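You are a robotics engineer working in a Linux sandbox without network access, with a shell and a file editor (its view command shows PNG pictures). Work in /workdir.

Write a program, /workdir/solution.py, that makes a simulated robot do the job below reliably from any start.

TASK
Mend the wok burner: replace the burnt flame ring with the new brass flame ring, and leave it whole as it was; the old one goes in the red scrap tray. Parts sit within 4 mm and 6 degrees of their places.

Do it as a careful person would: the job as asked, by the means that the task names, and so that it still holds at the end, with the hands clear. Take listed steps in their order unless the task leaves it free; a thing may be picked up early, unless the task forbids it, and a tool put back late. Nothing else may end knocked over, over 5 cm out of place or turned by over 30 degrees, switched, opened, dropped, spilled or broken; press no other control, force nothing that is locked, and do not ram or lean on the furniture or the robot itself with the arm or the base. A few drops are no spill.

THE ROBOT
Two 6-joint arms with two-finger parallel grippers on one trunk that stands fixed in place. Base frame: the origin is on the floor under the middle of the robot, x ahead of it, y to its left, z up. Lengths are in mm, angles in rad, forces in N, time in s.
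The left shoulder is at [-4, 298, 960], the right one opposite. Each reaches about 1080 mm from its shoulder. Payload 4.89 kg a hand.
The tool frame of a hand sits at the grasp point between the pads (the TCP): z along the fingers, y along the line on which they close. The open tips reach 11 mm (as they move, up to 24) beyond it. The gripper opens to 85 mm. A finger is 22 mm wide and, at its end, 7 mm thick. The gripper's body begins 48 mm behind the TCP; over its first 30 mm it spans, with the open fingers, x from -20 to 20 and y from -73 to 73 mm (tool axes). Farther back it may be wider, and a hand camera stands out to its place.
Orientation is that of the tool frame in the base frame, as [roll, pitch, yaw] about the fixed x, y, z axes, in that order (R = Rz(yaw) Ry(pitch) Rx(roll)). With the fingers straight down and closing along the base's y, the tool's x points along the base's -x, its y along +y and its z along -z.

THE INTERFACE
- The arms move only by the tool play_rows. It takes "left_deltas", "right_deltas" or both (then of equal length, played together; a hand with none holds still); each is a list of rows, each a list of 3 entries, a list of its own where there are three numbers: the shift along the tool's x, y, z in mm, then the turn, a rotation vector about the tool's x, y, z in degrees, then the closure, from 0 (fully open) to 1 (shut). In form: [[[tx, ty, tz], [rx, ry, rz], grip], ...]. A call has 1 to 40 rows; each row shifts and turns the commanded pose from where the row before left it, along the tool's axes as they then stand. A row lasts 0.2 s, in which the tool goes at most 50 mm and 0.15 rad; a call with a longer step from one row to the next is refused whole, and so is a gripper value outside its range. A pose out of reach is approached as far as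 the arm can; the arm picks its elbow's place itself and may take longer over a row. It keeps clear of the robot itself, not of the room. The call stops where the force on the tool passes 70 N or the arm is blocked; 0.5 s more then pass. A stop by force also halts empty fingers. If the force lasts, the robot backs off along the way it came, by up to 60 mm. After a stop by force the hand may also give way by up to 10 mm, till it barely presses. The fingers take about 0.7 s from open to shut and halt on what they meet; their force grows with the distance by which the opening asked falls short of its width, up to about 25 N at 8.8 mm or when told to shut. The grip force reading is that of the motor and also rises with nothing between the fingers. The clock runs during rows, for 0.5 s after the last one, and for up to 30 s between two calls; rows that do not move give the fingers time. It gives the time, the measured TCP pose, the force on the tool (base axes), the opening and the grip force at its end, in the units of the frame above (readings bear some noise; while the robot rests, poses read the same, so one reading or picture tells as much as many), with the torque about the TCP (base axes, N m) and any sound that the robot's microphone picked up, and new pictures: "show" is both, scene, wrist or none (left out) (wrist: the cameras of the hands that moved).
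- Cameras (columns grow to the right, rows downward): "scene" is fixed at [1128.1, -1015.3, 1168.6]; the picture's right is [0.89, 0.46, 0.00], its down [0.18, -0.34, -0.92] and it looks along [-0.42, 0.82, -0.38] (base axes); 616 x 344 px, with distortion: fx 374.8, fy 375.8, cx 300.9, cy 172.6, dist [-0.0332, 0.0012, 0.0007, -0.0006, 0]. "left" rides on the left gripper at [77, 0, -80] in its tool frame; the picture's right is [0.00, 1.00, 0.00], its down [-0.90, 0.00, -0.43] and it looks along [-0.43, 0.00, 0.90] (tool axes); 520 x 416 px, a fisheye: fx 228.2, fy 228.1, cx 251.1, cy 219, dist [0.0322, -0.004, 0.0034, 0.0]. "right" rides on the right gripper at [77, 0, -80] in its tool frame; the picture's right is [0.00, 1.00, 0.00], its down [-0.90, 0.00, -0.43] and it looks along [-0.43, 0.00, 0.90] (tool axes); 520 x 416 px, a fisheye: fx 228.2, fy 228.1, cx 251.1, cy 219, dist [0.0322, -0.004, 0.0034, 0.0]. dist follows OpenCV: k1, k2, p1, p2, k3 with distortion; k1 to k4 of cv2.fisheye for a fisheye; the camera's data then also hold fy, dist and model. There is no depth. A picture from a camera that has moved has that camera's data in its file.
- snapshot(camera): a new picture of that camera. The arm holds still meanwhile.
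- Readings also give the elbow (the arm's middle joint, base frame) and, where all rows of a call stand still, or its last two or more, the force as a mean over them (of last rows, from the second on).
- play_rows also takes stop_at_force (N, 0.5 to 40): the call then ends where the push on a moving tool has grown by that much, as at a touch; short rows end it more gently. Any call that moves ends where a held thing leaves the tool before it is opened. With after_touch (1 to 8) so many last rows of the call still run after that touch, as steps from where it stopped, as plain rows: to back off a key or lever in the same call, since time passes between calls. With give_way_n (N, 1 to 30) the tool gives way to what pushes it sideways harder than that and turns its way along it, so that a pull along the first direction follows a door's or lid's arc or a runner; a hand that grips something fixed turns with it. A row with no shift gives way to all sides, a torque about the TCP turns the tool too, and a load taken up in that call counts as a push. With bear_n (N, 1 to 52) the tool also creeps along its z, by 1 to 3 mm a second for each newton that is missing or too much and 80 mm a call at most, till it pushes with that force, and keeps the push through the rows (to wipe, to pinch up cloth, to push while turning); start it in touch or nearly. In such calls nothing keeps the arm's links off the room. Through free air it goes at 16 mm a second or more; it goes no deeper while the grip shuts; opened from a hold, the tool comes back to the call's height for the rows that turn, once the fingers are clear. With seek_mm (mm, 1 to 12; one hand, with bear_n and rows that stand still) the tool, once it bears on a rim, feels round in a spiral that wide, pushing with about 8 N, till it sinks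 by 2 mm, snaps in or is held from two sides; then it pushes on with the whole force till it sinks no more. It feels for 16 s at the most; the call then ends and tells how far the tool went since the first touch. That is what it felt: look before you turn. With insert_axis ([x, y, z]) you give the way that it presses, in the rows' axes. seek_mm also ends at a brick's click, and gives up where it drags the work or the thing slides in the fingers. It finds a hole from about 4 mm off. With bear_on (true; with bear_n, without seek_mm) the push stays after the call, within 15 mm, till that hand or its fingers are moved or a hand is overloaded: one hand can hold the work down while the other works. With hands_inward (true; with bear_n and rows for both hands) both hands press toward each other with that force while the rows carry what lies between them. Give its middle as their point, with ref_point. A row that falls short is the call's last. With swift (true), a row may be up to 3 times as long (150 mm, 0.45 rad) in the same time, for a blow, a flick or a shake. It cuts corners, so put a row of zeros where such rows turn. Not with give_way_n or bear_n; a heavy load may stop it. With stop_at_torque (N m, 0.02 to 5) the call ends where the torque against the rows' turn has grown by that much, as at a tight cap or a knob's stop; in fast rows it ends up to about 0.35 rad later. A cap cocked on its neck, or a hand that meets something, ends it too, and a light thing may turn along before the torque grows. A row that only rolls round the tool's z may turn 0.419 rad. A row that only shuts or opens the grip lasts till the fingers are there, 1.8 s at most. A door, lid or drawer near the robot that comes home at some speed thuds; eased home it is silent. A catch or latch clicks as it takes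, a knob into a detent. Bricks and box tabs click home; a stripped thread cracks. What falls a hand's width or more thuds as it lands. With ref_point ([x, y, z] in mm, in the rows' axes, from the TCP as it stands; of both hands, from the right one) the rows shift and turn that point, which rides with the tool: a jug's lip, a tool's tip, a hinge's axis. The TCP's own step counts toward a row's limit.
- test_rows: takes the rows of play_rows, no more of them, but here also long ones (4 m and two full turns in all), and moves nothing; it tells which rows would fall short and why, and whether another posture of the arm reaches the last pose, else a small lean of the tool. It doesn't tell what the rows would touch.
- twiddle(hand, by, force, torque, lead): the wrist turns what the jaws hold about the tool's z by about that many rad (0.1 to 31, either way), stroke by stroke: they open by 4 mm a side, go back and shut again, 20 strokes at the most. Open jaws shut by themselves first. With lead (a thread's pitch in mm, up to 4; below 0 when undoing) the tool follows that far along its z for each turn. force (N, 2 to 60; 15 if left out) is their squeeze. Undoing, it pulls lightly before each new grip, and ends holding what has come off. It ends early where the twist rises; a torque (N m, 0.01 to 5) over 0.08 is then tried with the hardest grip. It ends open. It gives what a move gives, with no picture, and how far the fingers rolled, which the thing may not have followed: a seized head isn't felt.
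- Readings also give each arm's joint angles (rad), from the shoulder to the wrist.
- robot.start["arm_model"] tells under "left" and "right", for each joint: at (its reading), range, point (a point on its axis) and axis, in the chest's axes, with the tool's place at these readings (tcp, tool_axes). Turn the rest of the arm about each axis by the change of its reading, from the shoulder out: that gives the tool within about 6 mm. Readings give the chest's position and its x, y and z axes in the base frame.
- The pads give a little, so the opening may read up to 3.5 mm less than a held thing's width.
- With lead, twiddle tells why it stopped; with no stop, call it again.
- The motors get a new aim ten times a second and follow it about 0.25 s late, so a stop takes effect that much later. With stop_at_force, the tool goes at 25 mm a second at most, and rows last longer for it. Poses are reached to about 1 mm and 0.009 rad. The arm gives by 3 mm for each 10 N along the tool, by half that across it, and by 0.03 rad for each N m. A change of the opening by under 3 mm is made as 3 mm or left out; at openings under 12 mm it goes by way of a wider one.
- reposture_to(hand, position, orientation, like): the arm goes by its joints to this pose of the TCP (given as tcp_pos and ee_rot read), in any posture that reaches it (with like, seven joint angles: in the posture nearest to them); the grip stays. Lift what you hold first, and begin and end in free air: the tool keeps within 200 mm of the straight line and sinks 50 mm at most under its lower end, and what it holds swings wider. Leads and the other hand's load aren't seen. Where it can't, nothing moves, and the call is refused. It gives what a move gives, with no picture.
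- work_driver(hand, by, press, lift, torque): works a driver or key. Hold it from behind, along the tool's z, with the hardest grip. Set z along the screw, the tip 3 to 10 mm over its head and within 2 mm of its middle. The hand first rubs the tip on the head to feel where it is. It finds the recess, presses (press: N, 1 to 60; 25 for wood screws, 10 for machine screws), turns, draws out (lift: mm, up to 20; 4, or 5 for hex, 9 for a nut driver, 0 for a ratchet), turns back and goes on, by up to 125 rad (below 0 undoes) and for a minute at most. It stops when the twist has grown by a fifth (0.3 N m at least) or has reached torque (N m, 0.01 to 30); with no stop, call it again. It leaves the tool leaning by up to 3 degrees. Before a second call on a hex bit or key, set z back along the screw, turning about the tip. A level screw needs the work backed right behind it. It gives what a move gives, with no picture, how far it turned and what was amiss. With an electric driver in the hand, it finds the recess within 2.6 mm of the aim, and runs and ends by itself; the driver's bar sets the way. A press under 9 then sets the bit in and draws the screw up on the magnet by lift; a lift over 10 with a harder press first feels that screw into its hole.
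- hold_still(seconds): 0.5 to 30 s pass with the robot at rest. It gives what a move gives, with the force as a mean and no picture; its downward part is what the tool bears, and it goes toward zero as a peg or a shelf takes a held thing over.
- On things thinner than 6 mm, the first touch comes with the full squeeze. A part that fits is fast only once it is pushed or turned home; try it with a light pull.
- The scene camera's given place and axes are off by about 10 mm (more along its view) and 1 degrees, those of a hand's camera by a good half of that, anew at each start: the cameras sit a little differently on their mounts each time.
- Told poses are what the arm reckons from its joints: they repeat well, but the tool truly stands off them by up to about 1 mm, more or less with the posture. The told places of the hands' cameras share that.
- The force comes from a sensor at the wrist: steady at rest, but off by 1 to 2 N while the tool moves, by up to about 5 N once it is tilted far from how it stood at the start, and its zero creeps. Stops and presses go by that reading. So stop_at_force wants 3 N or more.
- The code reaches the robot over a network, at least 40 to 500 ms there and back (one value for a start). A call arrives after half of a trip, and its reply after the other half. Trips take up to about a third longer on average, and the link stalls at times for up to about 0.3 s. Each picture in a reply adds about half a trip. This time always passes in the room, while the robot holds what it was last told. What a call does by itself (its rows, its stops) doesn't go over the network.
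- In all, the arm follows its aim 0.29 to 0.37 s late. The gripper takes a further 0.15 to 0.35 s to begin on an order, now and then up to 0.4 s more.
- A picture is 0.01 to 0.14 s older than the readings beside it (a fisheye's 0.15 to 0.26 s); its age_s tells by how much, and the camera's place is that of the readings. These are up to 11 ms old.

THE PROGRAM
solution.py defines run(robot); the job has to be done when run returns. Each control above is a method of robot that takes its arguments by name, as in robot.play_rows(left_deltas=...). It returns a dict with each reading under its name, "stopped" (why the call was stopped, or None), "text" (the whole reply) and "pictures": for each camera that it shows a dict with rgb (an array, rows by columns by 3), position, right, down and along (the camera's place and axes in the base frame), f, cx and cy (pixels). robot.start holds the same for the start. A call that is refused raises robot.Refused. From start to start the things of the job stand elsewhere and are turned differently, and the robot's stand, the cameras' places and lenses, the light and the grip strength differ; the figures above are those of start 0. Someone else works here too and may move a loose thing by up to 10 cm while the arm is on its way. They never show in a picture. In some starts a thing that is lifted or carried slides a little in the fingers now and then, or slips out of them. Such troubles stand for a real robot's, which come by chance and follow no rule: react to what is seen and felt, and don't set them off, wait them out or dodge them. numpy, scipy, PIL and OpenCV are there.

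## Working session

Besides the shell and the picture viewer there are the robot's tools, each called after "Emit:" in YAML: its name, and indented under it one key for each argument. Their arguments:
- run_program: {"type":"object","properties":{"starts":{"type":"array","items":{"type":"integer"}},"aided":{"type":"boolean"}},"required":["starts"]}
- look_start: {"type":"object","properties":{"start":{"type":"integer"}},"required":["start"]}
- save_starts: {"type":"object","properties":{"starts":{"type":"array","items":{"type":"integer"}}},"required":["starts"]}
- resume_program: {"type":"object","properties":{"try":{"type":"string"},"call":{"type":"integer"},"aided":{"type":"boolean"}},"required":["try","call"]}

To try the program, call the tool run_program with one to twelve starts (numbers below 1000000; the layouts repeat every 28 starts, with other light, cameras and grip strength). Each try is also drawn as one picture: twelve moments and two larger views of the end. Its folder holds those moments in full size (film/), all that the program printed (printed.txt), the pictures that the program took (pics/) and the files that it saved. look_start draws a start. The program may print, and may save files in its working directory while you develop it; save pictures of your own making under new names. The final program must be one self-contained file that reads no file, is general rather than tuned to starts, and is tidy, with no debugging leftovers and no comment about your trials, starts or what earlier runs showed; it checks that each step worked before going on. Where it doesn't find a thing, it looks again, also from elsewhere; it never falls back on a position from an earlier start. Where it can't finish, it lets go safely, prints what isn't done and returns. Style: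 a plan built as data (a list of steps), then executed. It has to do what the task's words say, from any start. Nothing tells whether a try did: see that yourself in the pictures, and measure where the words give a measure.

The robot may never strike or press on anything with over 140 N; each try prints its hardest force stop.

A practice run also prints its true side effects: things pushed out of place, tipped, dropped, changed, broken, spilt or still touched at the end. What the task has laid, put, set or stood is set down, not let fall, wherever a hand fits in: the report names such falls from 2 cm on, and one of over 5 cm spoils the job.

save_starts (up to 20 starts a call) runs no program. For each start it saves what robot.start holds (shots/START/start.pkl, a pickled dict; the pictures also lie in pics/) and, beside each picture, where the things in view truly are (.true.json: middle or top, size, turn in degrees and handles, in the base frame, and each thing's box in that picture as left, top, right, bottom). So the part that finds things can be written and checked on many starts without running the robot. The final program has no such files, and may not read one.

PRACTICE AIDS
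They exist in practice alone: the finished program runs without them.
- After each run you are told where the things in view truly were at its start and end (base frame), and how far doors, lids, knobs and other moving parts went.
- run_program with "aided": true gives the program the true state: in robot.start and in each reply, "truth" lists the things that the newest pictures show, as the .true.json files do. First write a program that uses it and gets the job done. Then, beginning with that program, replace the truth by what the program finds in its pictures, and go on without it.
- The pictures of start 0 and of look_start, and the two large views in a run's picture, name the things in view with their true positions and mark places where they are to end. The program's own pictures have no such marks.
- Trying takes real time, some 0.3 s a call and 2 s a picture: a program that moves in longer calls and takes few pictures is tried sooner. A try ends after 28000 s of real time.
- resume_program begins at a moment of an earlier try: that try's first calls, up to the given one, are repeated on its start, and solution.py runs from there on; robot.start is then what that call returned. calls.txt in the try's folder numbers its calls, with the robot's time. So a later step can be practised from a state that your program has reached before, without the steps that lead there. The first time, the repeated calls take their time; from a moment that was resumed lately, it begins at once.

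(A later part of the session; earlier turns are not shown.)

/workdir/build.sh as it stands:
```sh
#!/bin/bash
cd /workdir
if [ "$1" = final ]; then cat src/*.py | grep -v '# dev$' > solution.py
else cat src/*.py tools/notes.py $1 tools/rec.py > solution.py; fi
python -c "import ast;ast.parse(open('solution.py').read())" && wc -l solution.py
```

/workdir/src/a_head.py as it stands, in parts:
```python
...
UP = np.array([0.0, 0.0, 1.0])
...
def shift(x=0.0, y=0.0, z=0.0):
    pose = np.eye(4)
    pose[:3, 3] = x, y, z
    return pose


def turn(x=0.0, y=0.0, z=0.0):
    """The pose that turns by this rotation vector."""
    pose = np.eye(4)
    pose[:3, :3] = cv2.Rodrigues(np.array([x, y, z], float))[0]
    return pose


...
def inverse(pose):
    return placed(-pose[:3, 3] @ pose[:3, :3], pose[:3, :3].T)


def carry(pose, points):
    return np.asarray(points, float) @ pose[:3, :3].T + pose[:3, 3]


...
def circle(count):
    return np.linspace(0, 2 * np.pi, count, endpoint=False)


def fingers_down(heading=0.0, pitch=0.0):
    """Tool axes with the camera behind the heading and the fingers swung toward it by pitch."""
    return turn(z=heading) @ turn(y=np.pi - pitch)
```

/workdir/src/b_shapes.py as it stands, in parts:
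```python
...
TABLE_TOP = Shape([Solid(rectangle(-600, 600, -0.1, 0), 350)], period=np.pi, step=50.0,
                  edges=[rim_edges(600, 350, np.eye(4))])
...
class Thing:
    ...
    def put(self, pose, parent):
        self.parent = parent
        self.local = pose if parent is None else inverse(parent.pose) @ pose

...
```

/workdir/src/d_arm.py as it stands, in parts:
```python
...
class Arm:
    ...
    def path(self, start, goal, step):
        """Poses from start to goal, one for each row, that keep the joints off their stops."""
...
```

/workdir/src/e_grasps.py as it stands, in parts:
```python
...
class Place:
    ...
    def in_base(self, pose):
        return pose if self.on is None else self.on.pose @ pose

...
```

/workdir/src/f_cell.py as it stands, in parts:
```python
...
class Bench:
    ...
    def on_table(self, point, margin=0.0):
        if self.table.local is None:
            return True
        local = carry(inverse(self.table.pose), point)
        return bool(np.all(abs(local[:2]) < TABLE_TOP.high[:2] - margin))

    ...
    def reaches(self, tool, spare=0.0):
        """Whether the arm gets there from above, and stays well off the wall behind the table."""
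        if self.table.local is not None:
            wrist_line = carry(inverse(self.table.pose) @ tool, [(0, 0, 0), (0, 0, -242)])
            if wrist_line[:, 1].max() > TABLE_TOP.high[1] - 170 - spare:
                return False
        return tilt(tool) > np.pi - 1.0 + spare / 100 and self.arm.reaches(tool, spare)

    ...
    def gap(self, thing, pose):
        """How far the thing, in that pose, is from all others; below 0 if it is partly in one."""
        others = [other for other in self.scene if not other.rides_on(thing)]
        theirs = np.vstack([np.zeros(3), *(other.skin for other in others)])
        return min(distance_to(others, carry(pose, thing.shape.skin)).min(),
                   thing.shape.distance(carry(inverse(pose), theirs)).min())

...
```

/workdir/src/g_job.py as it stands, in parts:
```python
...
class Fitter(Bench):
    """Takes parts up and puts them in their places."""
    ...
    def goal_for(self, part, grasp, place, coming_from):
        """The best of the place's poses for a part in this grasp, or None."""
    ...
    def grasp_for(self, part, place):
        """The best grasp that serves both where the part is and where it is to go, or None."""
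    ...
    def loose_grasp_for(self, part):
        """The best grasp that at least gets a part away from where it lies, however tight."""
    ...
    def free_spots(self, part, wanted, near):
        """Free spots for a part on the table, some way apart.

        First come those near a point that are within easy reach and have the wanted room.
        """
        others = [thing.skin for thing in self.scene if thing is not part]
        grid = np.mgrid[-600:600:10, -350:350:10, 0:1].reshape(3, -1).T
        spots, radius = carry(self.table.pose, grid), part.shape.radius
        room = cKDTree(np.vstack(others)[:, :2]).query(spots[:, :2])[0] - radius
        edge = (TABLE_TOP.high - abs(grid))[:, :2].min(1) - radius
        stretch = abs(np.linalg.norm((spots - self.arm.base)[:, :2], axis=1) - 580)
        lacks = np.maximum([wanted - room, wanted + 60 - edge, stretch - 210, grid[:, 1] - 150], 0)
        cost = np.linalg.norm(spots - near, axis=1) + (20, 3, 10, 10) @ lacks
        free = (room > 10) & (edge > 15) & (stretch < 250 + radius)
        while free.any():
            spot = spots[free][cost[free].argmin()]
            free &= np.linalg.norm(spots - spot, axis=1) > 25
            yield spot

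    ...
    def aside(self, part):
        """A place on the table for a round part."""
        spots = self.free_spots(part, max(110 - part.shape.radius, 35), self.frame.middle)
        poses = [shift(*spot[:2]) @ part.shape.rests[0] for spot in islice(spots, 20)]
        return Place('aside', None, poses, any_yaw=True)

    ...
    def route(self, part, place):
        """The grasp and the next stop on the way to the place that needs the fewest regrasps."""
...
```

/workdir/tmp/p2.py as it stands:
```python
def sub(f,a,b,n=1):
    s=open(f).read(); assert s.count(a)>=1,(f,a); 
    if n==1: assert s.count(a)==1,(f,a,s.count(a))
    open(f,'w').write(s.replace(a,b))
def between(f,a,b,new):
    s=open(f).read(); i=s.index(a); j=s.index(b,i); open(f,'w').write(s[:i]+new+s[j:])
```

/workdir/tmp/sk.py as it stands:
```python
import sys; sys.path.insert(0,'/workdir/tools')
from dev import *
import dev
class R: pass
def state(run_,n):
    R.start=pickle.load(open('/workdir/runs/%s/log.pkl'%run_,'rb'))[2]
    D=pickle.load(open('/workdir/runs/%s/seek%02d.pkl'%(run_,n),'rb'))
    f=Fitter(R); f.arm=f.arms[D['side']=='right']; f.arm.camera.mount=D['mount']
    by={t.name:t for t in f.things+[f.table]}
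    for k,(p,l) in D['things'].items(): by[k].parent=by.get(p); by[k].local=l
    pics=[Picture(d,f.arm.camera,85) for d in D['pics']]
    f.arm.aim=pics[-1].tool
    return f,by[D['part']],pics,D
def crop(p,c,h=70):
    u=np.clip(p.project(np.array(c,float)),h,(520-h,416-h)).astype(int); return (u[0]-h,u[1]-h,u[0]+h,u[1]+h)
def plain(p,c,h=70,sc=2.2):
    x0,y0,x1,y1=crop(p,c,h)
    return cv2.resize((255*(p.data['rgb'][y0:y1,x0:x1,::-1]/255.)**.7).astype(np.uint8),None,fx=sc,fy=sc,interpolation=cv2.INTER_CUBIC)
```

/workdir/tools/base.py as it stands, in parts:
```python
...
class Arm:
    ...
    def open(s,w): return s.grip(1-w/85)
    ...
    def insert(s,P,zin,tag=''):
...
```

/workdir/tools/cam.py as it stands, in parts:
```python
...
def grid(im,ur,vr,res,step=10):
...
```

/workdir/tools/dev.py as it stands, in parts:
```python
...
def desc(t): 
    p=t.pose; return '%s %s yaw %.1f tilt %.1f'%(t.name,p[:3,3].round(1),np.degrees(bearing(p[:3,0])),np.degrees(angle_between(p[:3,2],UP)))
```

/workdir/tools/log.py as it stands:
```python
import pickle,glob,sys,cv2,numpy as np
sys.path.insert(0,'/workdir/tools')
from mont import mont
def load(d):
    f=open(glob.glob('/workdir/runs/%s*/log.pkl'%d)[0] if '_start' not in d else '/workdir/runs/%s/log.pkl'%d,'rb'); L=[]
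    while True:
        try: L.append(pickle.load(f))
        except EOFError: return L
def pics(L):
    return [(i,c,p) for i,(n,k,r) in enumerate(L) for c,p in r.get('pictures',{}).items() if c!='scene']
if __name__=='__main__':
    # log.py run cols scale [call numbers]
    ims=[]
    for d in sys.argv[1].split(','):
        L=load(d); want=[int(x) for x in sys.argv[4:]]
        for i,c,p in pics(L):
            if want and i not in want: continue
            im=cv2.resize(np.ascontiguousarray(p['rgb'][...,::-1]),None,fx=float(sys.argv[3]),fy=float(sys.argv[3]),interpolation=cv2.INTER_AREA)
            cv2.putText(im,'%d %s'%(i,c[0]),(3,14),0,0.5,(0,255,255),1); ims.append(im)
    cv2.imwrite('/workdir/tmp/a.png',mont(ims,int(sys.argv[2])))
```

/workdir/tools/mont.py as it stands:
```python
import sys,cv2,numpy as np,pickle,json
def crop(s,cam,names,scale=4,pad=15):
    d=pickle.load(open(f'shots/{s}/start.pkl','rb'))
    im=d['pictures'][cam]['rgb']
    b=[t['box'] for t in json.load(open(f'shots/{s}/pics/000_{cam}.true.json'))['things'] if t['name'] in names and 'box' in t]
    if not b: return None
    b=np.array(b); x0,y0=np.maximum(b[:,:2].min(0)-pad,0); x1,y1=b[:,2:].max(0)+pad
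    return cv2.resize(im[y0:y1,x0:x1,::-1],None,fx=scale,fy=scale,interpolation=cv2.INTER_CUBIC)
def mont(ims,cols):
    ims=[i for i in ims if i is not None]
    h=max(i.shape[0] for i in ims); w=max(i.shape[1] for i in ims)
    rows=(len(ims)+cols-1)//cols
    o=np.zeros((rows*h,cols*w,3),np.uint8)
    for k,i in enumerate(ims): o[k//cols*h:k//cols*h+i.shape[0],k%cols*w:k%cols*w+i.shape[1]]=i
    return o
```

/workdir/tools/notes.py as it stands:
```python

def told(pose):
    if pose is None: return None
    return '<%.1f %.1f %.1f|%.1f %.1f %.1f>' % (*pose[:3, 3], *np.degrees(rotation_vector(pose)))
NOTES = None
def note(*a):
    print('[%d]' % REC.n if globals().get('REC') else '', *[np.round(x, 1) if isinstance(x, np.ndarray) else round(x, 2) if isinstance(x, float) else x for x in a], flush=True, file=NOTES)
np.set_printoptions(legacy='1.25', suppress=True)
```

```bash
cd /workdir; ls -t tmp/*.py | head -30; head -30 runs/032_start29/notes.txt | cut -c1-220; grep -n -A12 'burner cap is not where' runs/029_start9/notes.txt | grep -v '   try' | cut -c1-160;  grep -n 'route aside\|INJECT' runs/029_start9/notes.txt | cut -c1-120; grep -n 'found' runs/029_start9/notes.txt | cut -c1-160
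```

```text
tmp/final_try.py
tmp/e_tidy.py
tmp/unused.py
tmp/q10.py
tmp/q9.py
tmp/q8.py
tmp/seekdump.py
tmp/drop2.py
tmp/q7.py
tmp/q6.py
tmp/q5.py
tmp/q4.py
tmp/near.py
tmp/q3.py
tmp/light.py
tmp/mount.py
tmp/skew.py
tmp/drop.py
tmp/s5.py
tmp/e7.py
tmp/e6.py
tmp/t7.py
tmp/t6.py
tmp/moved.py
tmp/e5.py
tmp/e4.py
tmp/t5.py
tmp/t4.py
tmp/e3.py
tmp/t3.py
[4] search burner frame [0.46, 0.48, 0.43, 0.22] <791.9 312.8 736.0|-0.0 -0.1 -138.2>
[9] mount <6.8 4.2 -3.0|-0.3 0.4 -0.5> ['<799.6 324.1 739.9|0.0 0.0 -136.9>']
[9] mount <0.9 1.1 -3.2|-0.1 -0.2 -0.2> ['<799.6 324.1 740.1|-0.0 0.0 -136.9>']
[9] search slotted block [0.94, 0.48, 0.19, 0.24] <540.3 400.5 739.8|0.0 0.0 -90.0>
[9] search brass flame ring [0.82, 0.15, 0.25, 0.21] <531.3 219.9 739.9|0.1 0.1 0.0>
[9] search scrap tray [0.67, 0.55, 0.29, 0.29] <1102.8 272.4 738.9|-0.0 0.1 -38.0>
[9] mount <6.7 3.3 -3.2|-0.5 0.4 -0.5> ['<799.6 324.1 740.1|0.0 0.0 -136.9>', '<540.3 400.5 739.9|0.0 -0.0 -90.0>', '<531.2 220.1 739.9|0.0 0.0 -0.0>', '<1102.5 272.5 739.9|-0.0 0.0 -38.0>']
[9] mount <2.1 0.3 -4.7|-0.2 -0.4 -0.1> ['<799.6 324.1 740.2|-0.0 0.0 -136.9>', '<540.3 400.5 740.0|0.0 0.0 -90.0>', '<531.2 220.1 740.0|0.0 0.0 -0.0>', '<1102.5 272.5 739.9|0.0 0.0 -38.0>']
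[9] search table [0.71, 0.46, 0.35, 0.48] <822.7 471.2 738.8|0.1 0.0 -0.0>
[9] search leaflet [0.62, 0.36, 0.3, 0.28] <792.2 656.4 742.1|-0.2 0.0 75.7>
[15] mount <6.5 3.5 -3.3|-0.4 0.4 -0.5> ['<799.5 324.2 740.0|0.0 0.0 -136.9>', '<540.2 400.4 739.9|0.0 -0.0 -90.0>', '<530.9 220.1 740.1|0.0 0.0 -0.0>', '<1102.7 272.3 739.8|-0.0 0.0 -37.9>']
[15] track burner frame 0.77 <0.1 -0.1 0.0|-0.0 -0.0 0.1>
[15] == put the pan support 1 in the slotted block
[15] route in the slotted block [3.1 0. ] <0.0 0.0 27.0|0.0 0.0 0.0>
[17] track burner frame 0.88 <0.1 -0.2 0.1|0.1 0.0 -0.1>
[17] confirm pan support 1 0.61 <0.3 -1.0 0.7|-1.3 -0.1 -0.1>
[17] take pan support 1 [3.1 0. ] 12 -1.34
[21] grip 12.0 [-2.1  1.2  0.4] <0.0 -0.8 -0.2|0.3 0.1 -0.2> [ 0.  0. 30.]
[26] held pan support 1 1 57.2 0.81 <-0.6 0.3 11.6|0.2 -0.2 -0.1>
[26] track slotted block 0.92 <0.6 0.1 0.4|-0.0 0.0 0.0>
[30] held pan support 1 2 53.6 0.78 <-0.4 0.4 11.2|0.4 -0.3 -0.1>
[30] track slotted block 0.92 <-0.1 0.1 0.2|-0.0 0.0 -0.0>
[33]    steer [ 0.3  0.6 -0. ]
[34]    steer [ 0.3  0.6 -0. ]
[36] lower (0, 0) 0.6 F [-0.4 -0.1 -0.4] at [-0.6 -0.4  0.3]
[39] track slotted block 0.89 <-0.0 0.0 0.1|0.0 -0.0 -0.0>
[39] confirm pan support 1 0.8 <0.1 -0.9 0.3|-0.2 -0.2 -0.8>
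[39] == put the pan support 2 in the slotted block
[39] route in the slotted block [3.1 0. ] <0.0 -65.0 27.0|0.0 0.0 0.0>
[43] track burner frame 0.77 <-0.1 0.3 0.4|-0.1 0.1 0.2>
398:[331] MISHAP the burner cap is not where it should be
399-[340] track burner frame 0.77 <-0.3 0.3 0.4|-0.1 0.0 -0.1>
400-[340] track slotted block 0.9 <-0.3 0.2 -0.2|0.0 -0.0 0.1>
401-[340] track leaflet 0.74 <-1.2 -1.2 -0.0|0.1 0.0 0.3>
19:[23] INJECT drop pan support 1 [ 764.7 -212.8  925.7]
104:[100] INJECT drop pan support 3 [ 757.6 -348.1  934.6]
185:[144] route aside [0] <729.6 -21.6 749.0|0.0 0.0 0.0>
190:[152] INJECT drop burner cap [ 760.5 -141.1  904.6]
310:[196] route aside [1 0] <418.2 -105.8 740.0|0.0 0.0 0.0>
364:[292] INJECT drop burner cap [ 797.6 -293.5  915.6]
475:[378] INJECT drop pan support 3 [ 649.2 -198.9  920.4]
59:[35]    found [ 814.5 -262.1  837. ] 22 truth [([814.0, -262.0, 838.0], 23), ([714.0, -307.0, 840.0], 0), ([812.0, -416.0, 840.0], 0)]
70:[43]    found [ 814.3 -262.1  836.9] 23 truth [([814.0, -262.0, 838.0], 23), ([714.0, -307.0, 840.0], 0)]
141:[112]    found [ 784.5 -363.4  841.9] 7 truth [([662.0, -194.0, 782.0], 0), ([785.0, -363.0, 842.0], 7)]
170:[120]    found [ 784.4 -363.5  842.1] 7 truth [([785.0, -363.0, 842.0], 7)]
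224:[164]    found [ 760.7 -141.   885.9] 0 truth []
256:[172]    found [ 760.7 -141.   885.9] 0 truth [([734.0, 93.0, 753.0], 0)]
289:[180]    found [ 760.7 -141.   885.9] 0 truth []
299:[188]    found [734.2  92.2 753.2] 0 truth [([734.0, 93.0, 753.0], 0)]
308:[196]    found [734.1  92.3 753. ] 0 truth [([734.0, 93.0, 753.0], 0)]
380:[304]    found [ 734.6 -140.1  752.6] 180 truth [([735.0, -140.0, 753.0], 180)]
389:[312]    found [ 734.3 -140.1  752.2] 174 truth [([735.0, -140.0, 753.0], 180)]
428:[340]    found [723.4 -29.1 765.8] 90 truth [([724.0, -28.0, 766.0], 90)]
456:[348]    found [723.5 -29.  765.5] 90 truth [([724.0, -28.0, 766.0], 90)]
497:[390]    found [ 639.8 -318.3  762.6] 160 truth [([615.0, -148.0, 782.0], 0), ([662.0, -194.0, 782.0], 0), ([640.0, -318.0, 763.0], 160)]
507:[398]    found [ 640.  -318.3  762.1] 160 truth [([640.0, -318.0, 763.0], 160)]
526:[421]    found [680.7  70.8 745.7] 90 truth [([615.0, -148.0, 782.0], 0), ([681.0, 72.0, 746.0], 90)]
536:[429]    found [680.9  70.9 745.3] 90 truth [([681.0, 72.0, 746.0], 90)]
```

```bash
cd /workdir; cat tools/dev.py | head -30; cat > tmp/lay.py <<'E'
import sys,re,glob,os; sys.path.insert(0,'/workdir/tools')
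from dev import *
import dev
def P(s):
    a,b=s.strip('<>').split('|'); return shift(*map(float,a.split()))@turn(*np.radians(list(map(float,b.split()))))
class R: pass
def layouts():
    got={}
    for d in sorted(glob.glob('/workdir/runs/0[123]*_start*')):
        if not os.path.exists(d+'/notes.txt') or not os.path.exists(d+'/log.pkl'): continue
        t=open(d+'/notes.txt').read().split('==')[0]
        if 'search table' in t and 'search leaflet' in t: got[int(d.split('start')[1])%28]=d
    return dict(sorted(got.items()))
def build(d):
    t=open(d+'/notes.txt').read().split('==')[0]
    R.start=pickle.load(open(d+'/log.pkl','rb'))[2]
    f=Fitter(R)
    last=[l for l in t.split('\n') if ' mount ' in l][-1]
    for th,s in zip([f.frame,f.block,f.brass_ring,f.tray],re.findall(r'<[^>]*>',last)[1:]): th.local=P(s)
    f.table.local=P(re.findall(r'search table .*(<.*>)',t)[-1]); f.leaflet.local=P(re.findall(r'search leaflet .*(<.*>)',t)[-1])
    if inverse(f.table.pose)[1,3]>0: f.table.local=f.table.pose@turn(z=np.pi)
    f.arm=min(f.arms,key=lambda a:np.linalg.norm(a.base-f.frame.middle))
    f.arm.aim=shift(*f.frame.middle+200*UP)@fingers_down()
    return f
E
cat > tmp/mv.py <<'E'
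from lay import *
import time
L=layouts(); print(len(L),list(L))
bad=tot=0
for k,d in list(L.items())[int(sys.argv[1])::int(sys.argv[2])]:
    f=build(d); t0=time.time()
    for s,p in zip(f.supports,f.slots): s.put(p.in_base(p.poses[0]),f.block)
    for part in (f.cap,f.shield):
        pl=f.aside(part); g=f.grasp_for(part,pl); goal=f.goal_for(part,g,pl,part.pose@g.pose); part.put(goal,None)
    f.burnt_ring.put(f.tray.pose@shift(z=4),f.tray)
    out=[]
    for part in (f.brass_ring,f.shield,f.cap):
        home=f.homes[part.shape][0]; p0=part.pose; row=''
        for a in circle(8):
            pose=shift(100*np.cos(a),100*np.sin(a))@p0
            if not f.on_table(pose[:3,3],part.shape.radius) or f.gap(part,pose)<8: row+='.'; continue
            part.put(pose,None); tot+=1
            g,stop=f.route(part,home)
            if g: row+='D' if stop is home else 's'
            else:
                try: f.loose_grasp_for(part); row+='l'
                except Failure: row+='X'; bad+=1
        out.append('%s y=%4.0f %s'%(part.name[-6:],(inverse(f.table.pose)@p0)[1,3],row))
        part.put(home.in_base(home.poses[0]),f.frame)
    print(k,f.arm.side[0],' | '.join(out),round(time.time()-t0),flush=True)
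print(bad,'of',tot)
E
./build.sh; cd tmp; (OMP_NUM_THREADS=1 timeout 550 python mv.py 0 2 > mv0.txt 2>&1 &  OMP_NUM_THREADS=1 timeout 550 python mv.py 1 2 > mv1.txt 2>&1; wait); cat mv0.txt mv1.txt
```

```text
import sys,glob,pickle,time,re
sys.path.insert(0,'/workdir/tools')
from mont import mont
import log
for _f in sorted(glob.glob('/workdir/src/*.py')): exec(compile(open(_f).read(),_f,'exec'))
exec(open('/workdir/tools/notes.py').read())
np.set_printoptions(precision=2,suppress=True,linewidth=200)
def overlay(pic,things,scene,crop=None,sc=2):
    x0,y0,x1,y1=crop or (0,0,520,330)
    im=cv2.resize((255*(pic.data['rgb'][y0:y1,x0:x1,::-1]/255.)**.75).astype(np.uint8),None,fx=sc,fy=sc,interpolation=cv2.INTER_CUBIC)
    P,T=visible_edges(pic,things,scene)
    if len(P):
        _,o,s=pic.crossings(P,T,3); q=(s*np.exp(-.5*o**2)).max(1)
        for u,k in zip(pic.project(P),q): cv2.circle(im,tuple(int(x) for x in np.round(((u-[x0,y0])+.5)*sc-.5)),1,(0,255,0) if k>.4 else (0,0,255),-1)
    return im
def burner():
    f=Thing('frame',FRAME,shift(z=TABLE))
    return [f,Thing('ring',BURNT_RING,RING_SEAT,f),Thing('shield',SHIELD,SHIELD_SEAT,f),Thing('cap',CAP,CAP_SEAT,f)]+[Thing('s%d'%k,SUPPORT,s,f) for k,s in enumerate(SOCKETS)]
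def desc(t): 
    p=t.pose; return '%s %s yaw %.1f tilt %.1f'%(t.name,p[:3,3].round(1),np.degrees(bearing(p[:3,0])),np.degrees(angle_between(p[:3,2],UP)))
1840 solution.py
28 [0, 1, 2, 3, 4, 5, 6, 7, 8, 9, 10, 11, 12, 13, 14, 15, 16, 17, 18, 19, 20, 21, 22, 23, 24, 25, 26, 27]
0 r e ring y=-234 .......D | shield y= -40 .D...... | er cap y=-180 .DDDDDDD 10
2 r e ring y=-229 ...D.... | shield y= -70 .D...... | er cap y=-200 .DDDDDDD 10
4 l e ring y=-211 ....DD.D | shield y= 100 ..DDDD.. | er cap y= 100 .DXDDD.D 21
6 r e ring y=-224 ...DD.DD | shield y=  60 .DD.D... | er cap y=  80 DDDDD.D. 14
8 r e ring y=-234 ...D...D | shield y=  80 .DDDD... | er cap y=  80 DDDDD.DD 13
10 r e ring y=-211 ....D.DD | shield y= -50 .D...... | er cap y=-190 .DDDDDDD 13
12 r e ring y=-195 ...DDDDD | shield y=  30 .D...D.. | er cap y=  80 DDDDD.D. 16
14 r e ring y=-232 ...D.... | shield y=  80 .DDDD... | er cap y=  80 .DDDD.DD 11
16 l e ring y=-240 DD.DD... | shield y=  30 ........ | er cap y= 100 DDXDDD.D 21
18 r e ring y=-243 ..DD.... | shield y= -70 .D...... | er cap y=-200 .DDDDDDD 12
20 r e ring y=-215 ....D.DD | shield y=-110 .D...D.. | er cap y=  80 DDDDD.D. 14
22 l e ring y=-227 D....D.D | shield y= 150 ..lD.DD. | er cap y=-240 DDDDDD.D 18
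24 r e ring y=-223 ...DD.D. | shield y=  80 .DDDD... | er cap y=  80 DDDDD.DD 14
26 r e ring y=-247 D.D....D | shield y= -70 .D...... | er cap y=-200 .DDDDDDD 12
2 of 163
28 [0, 1, 2, 3, 4, 5, 6, 7, 8, 9, 10, 11, 12, 13, 14, 15, 16, 17, 18, 19, 20, 21, 22, 23, 24, 25, 26, 27]
1 l e ring y=-251 DD...... | shield y=-200 D..D.D.D | er cap y= 100 DDXDDD.D 22
3 l e ring y=-245 DD...... | shield y=-240 D.D..... | er cap y= 100 ..XDDD.D 18
5 r e ring y=-266 D.DD...D | shield y=  80 .DDDD... | er cap y=  80 .DDDD.DD 15
7 r e ring y=-248 D......D | shield y=-200 ..D.D.DD | er cap y=  80 DDDDD.D. 12
9 r e ring y=-232 ...D...D | shield y=  70 .DD.D... | er cap y=  80 DDDDD.DD 11
11 l e ring y=-242 ...DD... | shield y=  90 ..DDD... | er cap y=  80 .DDDDD.D 9
13 r e ring y=-212 ...DD.DD | shield y=  80 .DDDD... | er cap y=  80 .DDDD.DD 16
15 l e ring y=-212 ....DD.D | shield y= 150 .DlDDD.. | er cap y= 100 .DXDDD.D 24
17 r e ring y=-201 ...DD.D. | shield y= -70 .D...... | er cap y=-200 .DDDDDDD 14
19 r e ring y=-248 ..DD...D | shield y=-200 ..D.D.DD | er cap y=  70 DDDDDD.D 17
21 r e ring y=-227 ...D.... | shield y=  80 .DDDD... | er cap y=  80 DDDDD.DD 11
23 r e ring y=-233 ...D...D | shield y=  80 .DDDD... | er cap y=  80 DDDDD.DD 12
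25 r e ring y=-250 D......D | shield y=-200 ..D.D.DD | er cap y=  80 DDDDD.D. 12
27 r e ring y=-212 ...DD.DD | shield y=  80 .DDDD... | er cap y=  80 DDDDD.D. 15
3 of 175
```

```bash
cd /workdir; python - <<'E'
import sys; sys.path.insert(0,'tmp')
from p2 import sub
sub('src/f_cell.py',"""            wrist_line = carry(inverse(self.table.pose) @ tool, [(0, 0, 0), (0, 0, -242)])
            if wrist_line[:, 1].max() > TABLE_TOP.high[1] - 170 - spare:
""","""            tcp, wrist = carry(inverse(self.table.pose) @ tool, [(0, 0, 0), (0, 0, -242)])
            if max(tcp[1] + 115, wrist[1] + 170) > TABLE_TOP.high[1] - spare:
""")
sub('src/g_job.py',"""        lacks = np.maximum([wanted - room, wanted + 60 - edge, stretch - 210, grid[:, 1] - 150], 0)
""","""        too_far_back = grid[:, 1] - radius - 75
        lacks = np.maximum([wanted - room, wanted + 60 - edge, stretch - 210, too_far_back], 0)
""")
E
cd tmp; (OMP_NUM_THREADS=1 timeout 550 python mv.py 0 2 > mv0.txt 2>&1 &  OMP_NUM_THREADS=1 timeout 550 python mv.py 1 2 > mv1.txt 2>&1; wait); cat mv0.txt mv1.txt; ls ../runs/033_start6/seek*; cat > q11.py <<'E'
from sk import *
f,part,pics,D=state('033_start6',int(sys.argv[1]))
part.put(D['result'],None)
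print(desc(part)); g,stop=f.route(part,f.sockets[1]); print(g and g.kind, stop and stop.name)
g=f.loose_grasp_for(part); t=part.pose@g.pose; print(told(t), g.width, carry(inverse(f.table.pose)@t,[(0,0,0),(0,0,-242)]))
E
python q11.py $(ls ../runs/033_start6/seek* | wc -l)
```

```text
28 [0, 1, 2, 3, 4, 5, 6, 7, 8, 9, 10, 11, 12, 13, 14, 15, 16, 17, 18, 19, 20, 21, 22, 23, 24, 25, 26, 27]
0 r e ring y=-234 .......D | shield y= -40 .D...... | er cap y=-180 .DDDDDDD 9
2 r e ring y=-229 ...D.... | shield y= -70 .D...... | er cap y=-200 .DDDDDDD 9
4 l e ring y=-211 ....DD.D | shield y= 100 ..DDDD.. | er cap y= 100 .DDDDD.D 14
6 r e ring y=-224 ...DD.DD | shield y=  60 .DD.D... | er cap y=  80 DDDDD.D. 14
8 r e ring y=-234 ...D...D | shield y=  80 .DDDD... | er cap y=  80 DDDDD.DD 13
10 r e ring y=-211 ....D.DD | shield y= -50 .D...... | er cap y=-190 .DDDDDDD 13
12 r e ring y=-195 ...DDDDD | shield y=  30 .D...D.. | er cap y=  80 DDDDD.D. 16
14 r e ring y=-232 ...D.... | shield y=  80 .DDDD... | er cap y=  80 .DDDD.DD 11
16 l e ring y=-240 DD.DD... | shield y=  30 ........ | er cap y= 100 DDDDDD.D 12
18 r e ring y=-243 ..DD.... | shield y= -70 .D...... | er cap y=-200 .DDDDDDD 10
20 r e ring y=-215 ....D.DD | shield y=-110 .D...D.. | er cap y=  80 DDDDD.D. 13
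22 l e ring y=-227 D....D.D | shield y= 150 ..DD.DD. | er cap y=-240 DDDDDD.D 13
24 r e ring y=-223 ...DD.D. | shield y=  80 .DDDD... | er cap y=  80 DDDDD.DD 14
26 r e ring y=-247 D.D....D | shield y= -70 .D...... | er cap y=-200 .DDDDDDD 12
0 of 163
28 [0, 1, 2, 3, 4, 5, 6, 7, 8, 9, 10, 11, 12, 13, 14, 15, 16, 17, 18, 19, 20, 21, 22, 23, 24, 25, 26, 27]
1 l e ring y=-251 DD...... | shield y=-200 D..D.D.D | er cap y= 100 DDDDDD.D 13
3 l e ring y=-245 DD...... | shield y=-240 D.D..... | er cap y= 100 ..DDDD.D 10
5 r e ring y=-266 D.DD...D | shield y=  80 .DDDD... | er cap y=  80 .DDDD.DD 17
7 r e ring y=-248 D......D | shield y=-200 ..D.D.DD | er cap y=  80 DDDDD.D. 13
9 r e ring y=-232 ...D...D | shield y=  70 .DD.D... | er cap y=  80 DDDDD.DD 11
11 l e ring y=-242 ...DD... | shield y=  90 ..DDD... | er cap y=  80 .DDDDD.D 10
13 r e ring y=-212 ...DD.DD | shield y=  80 .DDDD... | er cap y=  80 .DDDD.DD 16
15 l e ring y=-212 ....DD.D | shield y= 150 .DDDDD.. | er cap y= 100 .DDDDD.D 13
17 r e ring y=-201 ...DD.D. | shield y= -70 .D...... | er cap y=-200 .DDDDDDD 12
19 r e ring y=-248 ..DD...D | shield y=-200 ..D.D.DD | er cap y=  70 DDDDDD.D 15
21 r e ring y=-227 ...D.... | shield y=  80 .DDDD... | er cap y=  80 DDDDD.DD 11
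23 r e ring y=-233 ...D...D | shield y=  80 .DDDD... | er cap y=  80 DDDDD.DD 12
25 r e ring y=-250 D......D | shield y=-200 ..D.D.DD | er cap y=  80 DDDDD.D. 13
27 r e ring y=-212 ...DD.DD | shield y=  80 .DDDD... | er cap y=  80 DDDDD.D. 16
0 of 175
../runs/033_start6/seek01.pkl
../runs/033_start6/seek02.pkl
../runs/033_start6/seek03.pkl
../runs/033_start6/seek04.pkl
../runs/033_start6/seek05.pkl
../runs/033_start6/seek06.pkl
../runs/033_start6/seek07.pkl
../runs/033_start6/seek08.pkl
../runs/033_start6/seek09.pkl
../runs/033_start6/seek10.pkl
../runs/033_start6/seek11.pkl
../runs/033_start6/seek12.pkl
../runs/033_start6/seek13.pkl
../runs/033_start6/seek14.pkl
pan support 2 [732.7 184.4 746.2] yaw 63.3 tilt 90.0
None None
<743.8 145.5 769.2|-149.7 -94.1 -12.9> 24.466127261786482 [[-398.3   207.18   29.56]
 [-394.88  170.81  268.79]]
```

```bash
cd /workdir; ./build.sh final; cp solution.py tmp/final_v1.py; python tmp/unused.py solution.py; awk 'length > 100' solution.py | wc -l; grep -n 'note(\|# dev\|open(\|pickle\|truth' solution.py; grep -n '#' solution.py | cut -c1-120; tail -48 solution.py
```

```text
1784 solution.py
unused def run
undefined set()
0
31:# ---------------------------------------------------------------- poses
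102:# ---------------------------------------------------------------- shapes
375:# ---------------------------------------------------------------- sight
741:# ---------------------------------------------------------------- the arm
870:# ---------------------------------------------------------------- grasps, places and steps
1021:# ---------------------------------------------------------------- the work table
1034:        self.trust = 0  # how many more setbacks the load's hold may meet before it is taken anew
1060:    # -- moving
1121:    # -- looking
1244:    # -- the first look round
1317:# ---------------------------------------------------------------- handling the parts
1341:    # -- choosing
1478:    # -- seeing the parts
1579:    # -- taking and placing
1752:    # -- the plan
                upset, self.trust = True, self.trust - 1
                if part.parent is self.table:
                    self.lost = part
        raise Failure(f'the {part.name} does not get to its place')

    def withdraw(self):
        """Sets down whatever is still in the hand and takes the hand clear."""
        for _ in range(3):
            with suppress(Failure, Mishap, self.robot.Refused):
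                if self.load:
                    self.lay_down()
                if self.arm:
                    self.go(raised(self.arm.aim, max(TABLE + 260 - self.arm.aim[2, 3], 1)))
                return

    # -- the plan

    def plan(self):
        """The steps of the job, in their order."""
        spots = sorted(product((0, -6, 6, -12, 12), (0, -11, 11, -22, 22)), key=np.linalg.norm)
        floor = [shift(x, y, TRAY_FLOOR - TABLE) @ rest
                 for rest in BURNT_RING.rests for x, y in spots]
        in_tray = Place('in the scrap tray', self.tray, floor, any_yaw=True)
        covers = self.shield, self.cap

        storing = [Step(support, slot) for support, slot in zip(self.supports, self.slots)]
        uncovering = [Step(cover) for cover in reversed(covers)]
        scrapping = [Step(self.burnt_ring, in_tray)]
        renewing = [Step(self.brass_ring, *self.homes[BRASS_RING])]
        covering = [Step(cover, *self.homes[cover.shape], needs=storing) for cover in covers]
        restoring = [Step(support, socket, needs=covering)
                     for support, socket in zip(self.supports, self.sockets)][::-1]
        checking = [replace(step, look_first=True) for step in scrapping + covering + restoring]
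        return storing + uncovering + scrapping + renewing + covering + restoring + checking


def run(robot):
    fitter = Fitter(robot)
    steps = fitter.plan()
    try:
        fitter.survey()
        while steps:
            fitter.do(steps[0])
            del steps[0]
    except (Failure, Mishap, robot.Refused) as trouble:
        left = [step for step in steps if not step.look_first] or steps
        print(f'Stopped: {trouble}. Not done: {"; ".join(map(str, left))}.')
    fitter.withdraw()
```

Emit:
run_program:
  starts: [36,37,39,40,41,42,43,44]

```text
start 36: the program ran to its end; ended at 626 s after 304 calls; force stops 0; side effects: none; picture: runs/034_start36/film.png
truly, at the start (base frame, mm): wok burner frame middle [763.0, -334.0, 782.0], turned -40.0 degrees; wind shield middle [769.0, -328.0, 821.0], turned -40.0 degrees; brass flame ring middle [497.0, -233.0, 751.0], turned -127.0 degrees; burner cap middle [769.0, -328.0, 826.0], turned -40.0 degrees; pan support middle [824.0, -263.0, 840.0], turned 50.0 degrees; pan support middle [686.0, -312.0, 840.0], turned 170.0 degrees; pan support middle [797.0, -407.0, 840.0], turned -70.0 degrees; burnt flame ring middle [769.0, -328.0, 811.0], turned -40.0 degrees; red scrap tray top [939.0, -514.0, 744.0], turned -55.0 degrees; slotted block middle [629.0, -134.0, 753.0], turned -45.0 degrees
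truly, at the end (base frame, mm): wok burner frame middle [763.0, -334.0, 782.0], turned -40.0 degrees; wind shield middle [769.0, -327.0, 821.0], turned -41.0 degrees; brass flame ring middle [769.0, -327.0, 811.0], turned -123.0 degrees; burner cap middle [769.0, -327.0, 826.0], turned -41.0 degrees; pan support middle [824.0, -263.0, 840.0], turned 50.0 degrees; pan support middle [685.0, -312.0, 840.0], turned 170.0 degrees; pan support middle [798.0, -408.0, 840.0], turned -70.0 degrees; burnt flame ring middle [939.0, -513.0, 755.0], turned -39.0 degrees; red scrap tray top [939.0, -514.0, 744.0], turned -55.0 degrees; leaflet middle [1108.0, -220.0, 873.0], turned -46.0 degrees; red scrap tray middle [939.0, -514.0, 751.0], turned -55.0 degrees; slotted block middle [629.0, -134.0, 753.0], turned -45.0 degrees

start 37: the program ran to its end; ended at 679 s after 349 calls; force stops 0; side effects: none; picture: runs/034_start37/film.png
truly, at the start (base frame, mm): wok burner frame middle [788.0, -339.0, 782.0], turned -48.0 degrees; wind shield middle [795.0, -333.0, 821.0], turned -48.0 degrees; brass flame ring middle [521.0, -254.0, 751.0], turned -133.0 degrees; burner cap middle [795.0, -333.0, 826.0], turned -48.0 degrees; pan support middle [857.0, -276.0, 840.0], turned 42.0 degrees; pan support middle [714.0, -306.0, 840.0], turned 162.0 degrees; pan support middle [812.0, -415.0, 840.0], turned -78.0 degrees; burnt flame ring middle [795.0, -333.0, 811.0], turned -48.0 degrees; red scrap tray top [889.0, -600.0, 744.0], turned -80.0 degrees; slotted block middle [629.0, -134.0, 753.0], turned -45.0 degrees
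truly, at the end (base frame, mm): wok burner frame middle [788.0, -339.0, 782.0], turned -48.0 degrees; wind shield middle [794.0, -332.0, 821.0], turned -49.0 degrees; brass flame ring middle [795.0, -332.0, 811.0], turned -138.0 degrees; burner cap middle [794.0, -332.0, 826.0], turned -54.0 degrees; pan support middle [858.0, -276.0, 840.0], turned 42.0 degrees; pan support middle [713.0, -307.0, 840.0], turned 162.0 degrees; pan support middle [813.0, -416.0, 840.0], turned -78.0 degrees; burnt flame ring middle [890.0, -599.0, 755.0], turned -51.0 degrees; red scrap tray top [889.0, -600.0, 744.0], turned -80.0 degrees; leaflet middle [1038.0, -180.0, 873.0], turned -51.0 degrees; red scrap tray middle [889.0, -600.0, 751.0], turned -80.0 degrees; slotted block middle [630.0, -135.0, 753.0], turned -45.0 degrees
Trying again, as the brass flame ring has slipped.

start 39: the program ran to its end; ended at 685 s after 331 calls; force stops 0; side effects: none; picture: runs/034_start39/film.png
truly, at the start (base frame, mm): wok burner frame middle [800.0, 250.0, 782.0], turned -7.0 degrees; wind shield middle [801.0, 259.0, 821.0], turned -7.0 degrees; brass flame ring middle [580.0, 178.0, 751.0], turned 30.0 degrees; burner cap middle [801.0, 259.0, 826.0], turned -7.0 degrees; pan support middle [811.0, 342.0, 840.0], turned 83.0 degrees; pan support middle [723.0, 225.0, 840.0], turned -157.0 degrees; pan support middle [869.0, 208.0, 840.0], turned -37.0 degrees; burnt flame ring middle [801.0, 259.0, 811.0], turned -7.0 degrees; red scrap tray top [1047.0, 198.0, 744.0], turned 6.0 degrees; slotted block middle [540.0, 350.0, 753.0], turned 0.0 degrees
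truly, at the end (base frame, mm): wok burner frame middle [800.0, 250.0, 782.0], turned -7.0 degrees; wind shield middle [801.0, 258.0, 821.0], turned -6.0 degrees; brass flame ring middle [800.0, 258.0, 811.0], turned 25.0 degrees; burner cap middle [801.0, 258.0, 826.0], turned -4.0 degrees; pan support middle [810.0, 342.0, 840.0], turned 83.0 degrees; pan support middle [723.0, 225.0, 840.0], turned -157.0 degrees; pan support middle [869.0, 208.0, 840.0], turned -37.0 degrees; burnt flame ring middle [1048.0, 199.0, 755.0], turned -19.0 degrees; red scrap tray top [1047.0, 198.0, 744.0], turned 6.0 degrees; leaflet middle [926.0, 553.0, 873.0], turned 10.0 degrees; red scrap tray middle [1047.0, 198.0, 751.0], turned 6.0 degrees; slotted block middle [540.0, 350.0, 753.0], turned 0.0 degrees
Trying again, as the brass flame ring has slipped.

start 40: the program ran to its end; ended at 969 s after 498 calls; force stops 0; side effects: none; picture: runs/034_start40/film.png
truly, at the start (base frame, mm): wok burner frame middle [768.0, -362.0, 782.0], turned -57.0 degrees; wind shield middle [775.0, -358.0, 821.0], turned -57.0 degrees; brass flame ring middle [518.0, -199.0, 751.0], turned 61.0 degrees; burner cap middle [775.0, -358.0, 826.0], turned -57.0 degrees; pan support middle [846.0, -311.0, 840.0], turned 33.0 degrees; pan support middle [700.0, -320.0, 840.0], turned 153.0 degrees; pan support middle [780.0, -442.0, 840.0], turned -87.0 degrees; burnt flame ring middle [775.0, -358.0, 811.0], turned -57.0 degrees; red scrap tray top [1009.0, -562.0, 744.0], turned -57.0 degrees; slotted block middle [629.0, -134.0, 753.0], turned -45.0 degrees
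truly, at the end (base frame, mm): wok burner frame middle [768.0, -362.0, 782.0], turned -57.0 degrees; wind shield middle [776.0, -357.0, 821.0], turned -57.0 degrees; brass flame ring middle [776.0, -358.0, 811.0], turned 60.0 degrees; burner cap middle [776.0, -358.0, 826.0], turned -56.0 degrees; pan support middle [845.0, -311.0, 840.0], turned 33.0 degrees; pan support middle [704.0, -323.0, 844.0], turned 153.0 degrees; pan support middle [781.0, -442.0, 840.0], turned -86.0 degrees; burnt flame ring middle [1010.0, -561.0, 755.0], turned -61.0 degrees; red scrap tray top [1009.0, -562.0, 744.0], turned -57.0 degrees; leaflet middle [976.0, -174.0, 873.0], turned -44.0 degrees; red scrap tray middle [1009.0, -562.0, 751.0], turned -57.0 degrees; slotted block middle [629.0, -135.0, 753.0], turned -45.0 degrees
Trying again, as the burnt flame ring has slipped.
Trying again, as something is in the way.

start 41: the program ran to its end; ended at 663 s after 329 calls; force stops 0; side effects: none; picture: runs/034_start41/film.png
truly, at the start (base frame, mm): wok burner frame middle [775.0, -349.0, 782.0], turned -35.0 degrees; wind shield middle [780.0, -341.0, 821.0], turned -35.0 degrees; brass flame ring middle [497.0, -202.0, 751.0], turned 93.0 degrees; burner cap middle [780.0, -341.0, 826.0], turned -35.0 degrees; pan support middle [828.0, -272.0, 840.0], turned 55.0 degrees; pan support middle [696.0, -334.0, 840.0], turned 175.0 degrees; pan support middle [816.0, -418.0, 840.0], turned -65.0 degrees; burnt flame ring middle [780.0, -341.0, 811.0], turned -35.0 degrees; red scrap tray top [905.0, -618.0, 744.0], turned -58.0 degrees; slotted block middle [629.0, -134.0, 753.0], turned -45.0 degrees
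truly, at the end (base frame, mm): wok burner frame middle [775.0, -349.0, 782.0], turned -35.0 degrees; wind shield middle [780.0, -341.0, 821.0], turned -35.0 degrees; brass flame ring middle [780.0, -342.0, 811.0], turned 89.0 degrees; burner cap middle [780.0, -341.0, 826.0], turned -35.0 degrees; pan support middle [828.0, -271.0, 840.0], turned 55.0 degrees; pan support middle [696.0, -334.0, 840.0], turned 176.0 degrees; pan support middle [816.0, -418.0, 840.0], turned -65.0 degrees; burnt flame ring middle [905.0, -617.0, 755.0], turned -28.0 degrees; red scrap tray top [905.0, -618.0, 744.0], turned -58.0 degrees; leaflet middle [1060.0, -145.0, 873.0], turned -47.0 degrees; slotted block middle [630.0, -135.0, 753.0], turned -45.0 degrees; red scrap tray middle [905.0, -618.0, 751.0], turned -58.0 degrees
Trying again, as the brass flame ring is not where it should be.

start 42: the program ran to its end; ended at 597 s after 306 calls; force stops 0; side effects: none; picture: runs/034_start42/film.png
truly, at the start (base frame, mm): wok burner frame middle [772.0, -349.0, 782.0], turned -37.0 degrees; wind shield middle [778.0, -342.0, 821.0], turned -37.0 degrees; brass flame ring middle [541.0, -274.0, 751.0], turned -61.0 degrees; burner cap middle [778.0, -342.0, 826.0], turned -37.0 degrees; pan support middle [829.0, -274.0, 840.0], turned 53.0 degrees; pan support middle [694.0, -331.0, 840.0], turned 173.0 degrees; pan support middle [810.0, -419.0, 840.0], turned -67.0 degrees; burnt flame ring middle [778.0, -342.0, 811.0], turned -37.0 degrees; red scrap tray top [947.0, -578.0, 744.0], turned -12.0 degrees; slotted block middle [629.0, -134.0, 753.0], turned -45.0 degrees
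truly, at the end (base frame, mm): wok burner frame middle [772.0, -349.0, 782.0], turned -37.0 degrees; wind shield middle [779.0, -341.0, 821.0], turned -37.0 degrees; brass flame ring middle [778.0, -342.0, 811.0], turned -68.0 degrees; burner cap middle [778.0, -342.0, 826.0], turned -37.0 degrees; pan support middle [828.0, -274.0, 840.0], turned 53.0 degrees; pan support middle [694.0, -331.0, 840.0], turned 173.0 degrees; pan support middle [811.0, -420.0, 840.0], turned -67.0 degrees; burnt flame ring middle [948.0, -577.0, 755.0], turned -42.0 degrees; red scrap tray top [947.0, -578.0, 744.0], turned -12.0 degrees; leaflet middle [1073.0, -191.0, 873.0], turned -54.0 degrees; slotted block middle [629.0, -134.0, 753.0], turned -45.0 degrees; red scrap tray middle [947.0, -578.0, 751.0], turned -12.0 degrees

start 43: the program ran to its end; ended at 575 s after 310 calls; force stops 0; side effects: none; picture: runs/034_start43/film.png
truly, at the start (base frame, mm): wok burner frame middle [773.0, 357.0, 782.0], turned 11.0 degrees; wind shield middle [771.0, 366.0, 821.0], turned 11.0 degrees; brass flame ring middle [554.0, 258.0, 751.0], turned 9.0 degrees; burner cap middle [771.0, 366.0, 826.0], turned 11.0 degrees; pan support middle [755.0, 449.0, 840.0], turned 101.0 degrees; pan support middle [708.0, 310.0, 840.0], turned -139.0 degrees; pan support middle [851.0, 338.0, 840.0], turned -19.0 degrees; burnt flame ring middle [771.0, 366.0, 811.0], turned 11.0 degrees; red scrap tray top [1044.0, 328.0, 744.0], turned -6.0 degrees; slotted block middle [490.0, 400.0, 753.0], turned 0.0 degrees; leaflet middle [842.0, 686.0, 873.0], turned -2.0 degrees
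truly, at the end (base frame, mm): wok burner frame middle [773.0, 357.0, 782.0], turned 11.0 degrees; wind shield middle [771.0, 366.0, 821.0], turned 12.0 degrees; brass flame ring middle [771.0, 366.0, 811.0], turned 4.0 degrees; burner cap middle [771.0, 365.0, 826.0], turned 11.0 degrees; pan support middle [755.0, 449.0, 840.0], turned 101.0 degrees; pan support middle [708.0, 310.0, 840.0], turned -139.0 degrees; pan support middle [852.0, 338.0, 840.0], turned -19.0 degrees; burnt flame ring middle [1045.0, 328.0, 755.0], turned 11.0 degrees; red scrap tray top [1044.0, 328.0, 744.0], turned -6.0 degrees; leaflet middle [842.0, 686.0, 873.0], turned -2.0 degrees; red scrap tray middle [1044.0, 328.0, 751.0], turned -6.0 degrees; slotted block middle [490.0, 399.0, 753.0], turned 0.0 degrees

start 44: the program ran to its end; ended at 660 s after 304 calls; force stops 0; side effects: none; picture: runs/034_start44/film.png
truly, at the start (base frame, mm): wok burner frame middle [789.0, 314.0, 782.0], turned -4.0 degrees; wind shield middle [789.0, 323.0, 821.0], turned -4.0 degrees; brass flame ring middle [451.0, 230.0, 751.0], turned -146.0 degrees; burner cap middle [789.0, 323.0, 826.0], turned -4.0 degrees; pan support middle [795.0, 408.0, 840.0], turned 86.0 degrees; pan support middle [713.0, 286.0, 840.0], turned -154.0 degrees; pan support middle [859.0, 276.0, 840.0], turned -34.0 degrees; burnt flame ring middle [789.0, 323.0, 811.0], turned -4.0 degrees; red scrap tray top [1041.0, 272.0, 744.0], turned -11.0 degrees; slotted block middle [490.0, 400.0, 753.0], turned 0.0 degrees
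truly, at the end (base frame, mm): wok burner frame middle [789.0, 314.0, 782.0], turned -4.0 degrees; wind shield middle [789.0, 323.0, 821.0], turned -4.0 degrees; brass flame ring middle [789.0, 324.0, 811.0], turned -148.0 degrees; burner cap middle [789.0, 323.0, 826.0], turned -5.0 degrees; pan support middle [796.0, 408.0, 840.0], turned 86.0 degrees; pan support middle [713.0, 287.0, 840.0], turned -154.0 degrees; pan support middle [860.0, 276.0, 840.0], turned -34.0 degrees; burnt flame ring middle [1043.0, 272.0, 755.0], turned -10.0 degrees; red scrap tray top [1041.0, 272.0, 744.0], turned -11.0 degrees; leaflet middle [874.0, 641.0, 873.0], turned -18.0 degrees; red scrap tray middle [1041.0, 272.0, 751.0], turned -11.0 degrees; slotted block middle [490.0, 400.0, 753.0], turned 0.0 degrees
```

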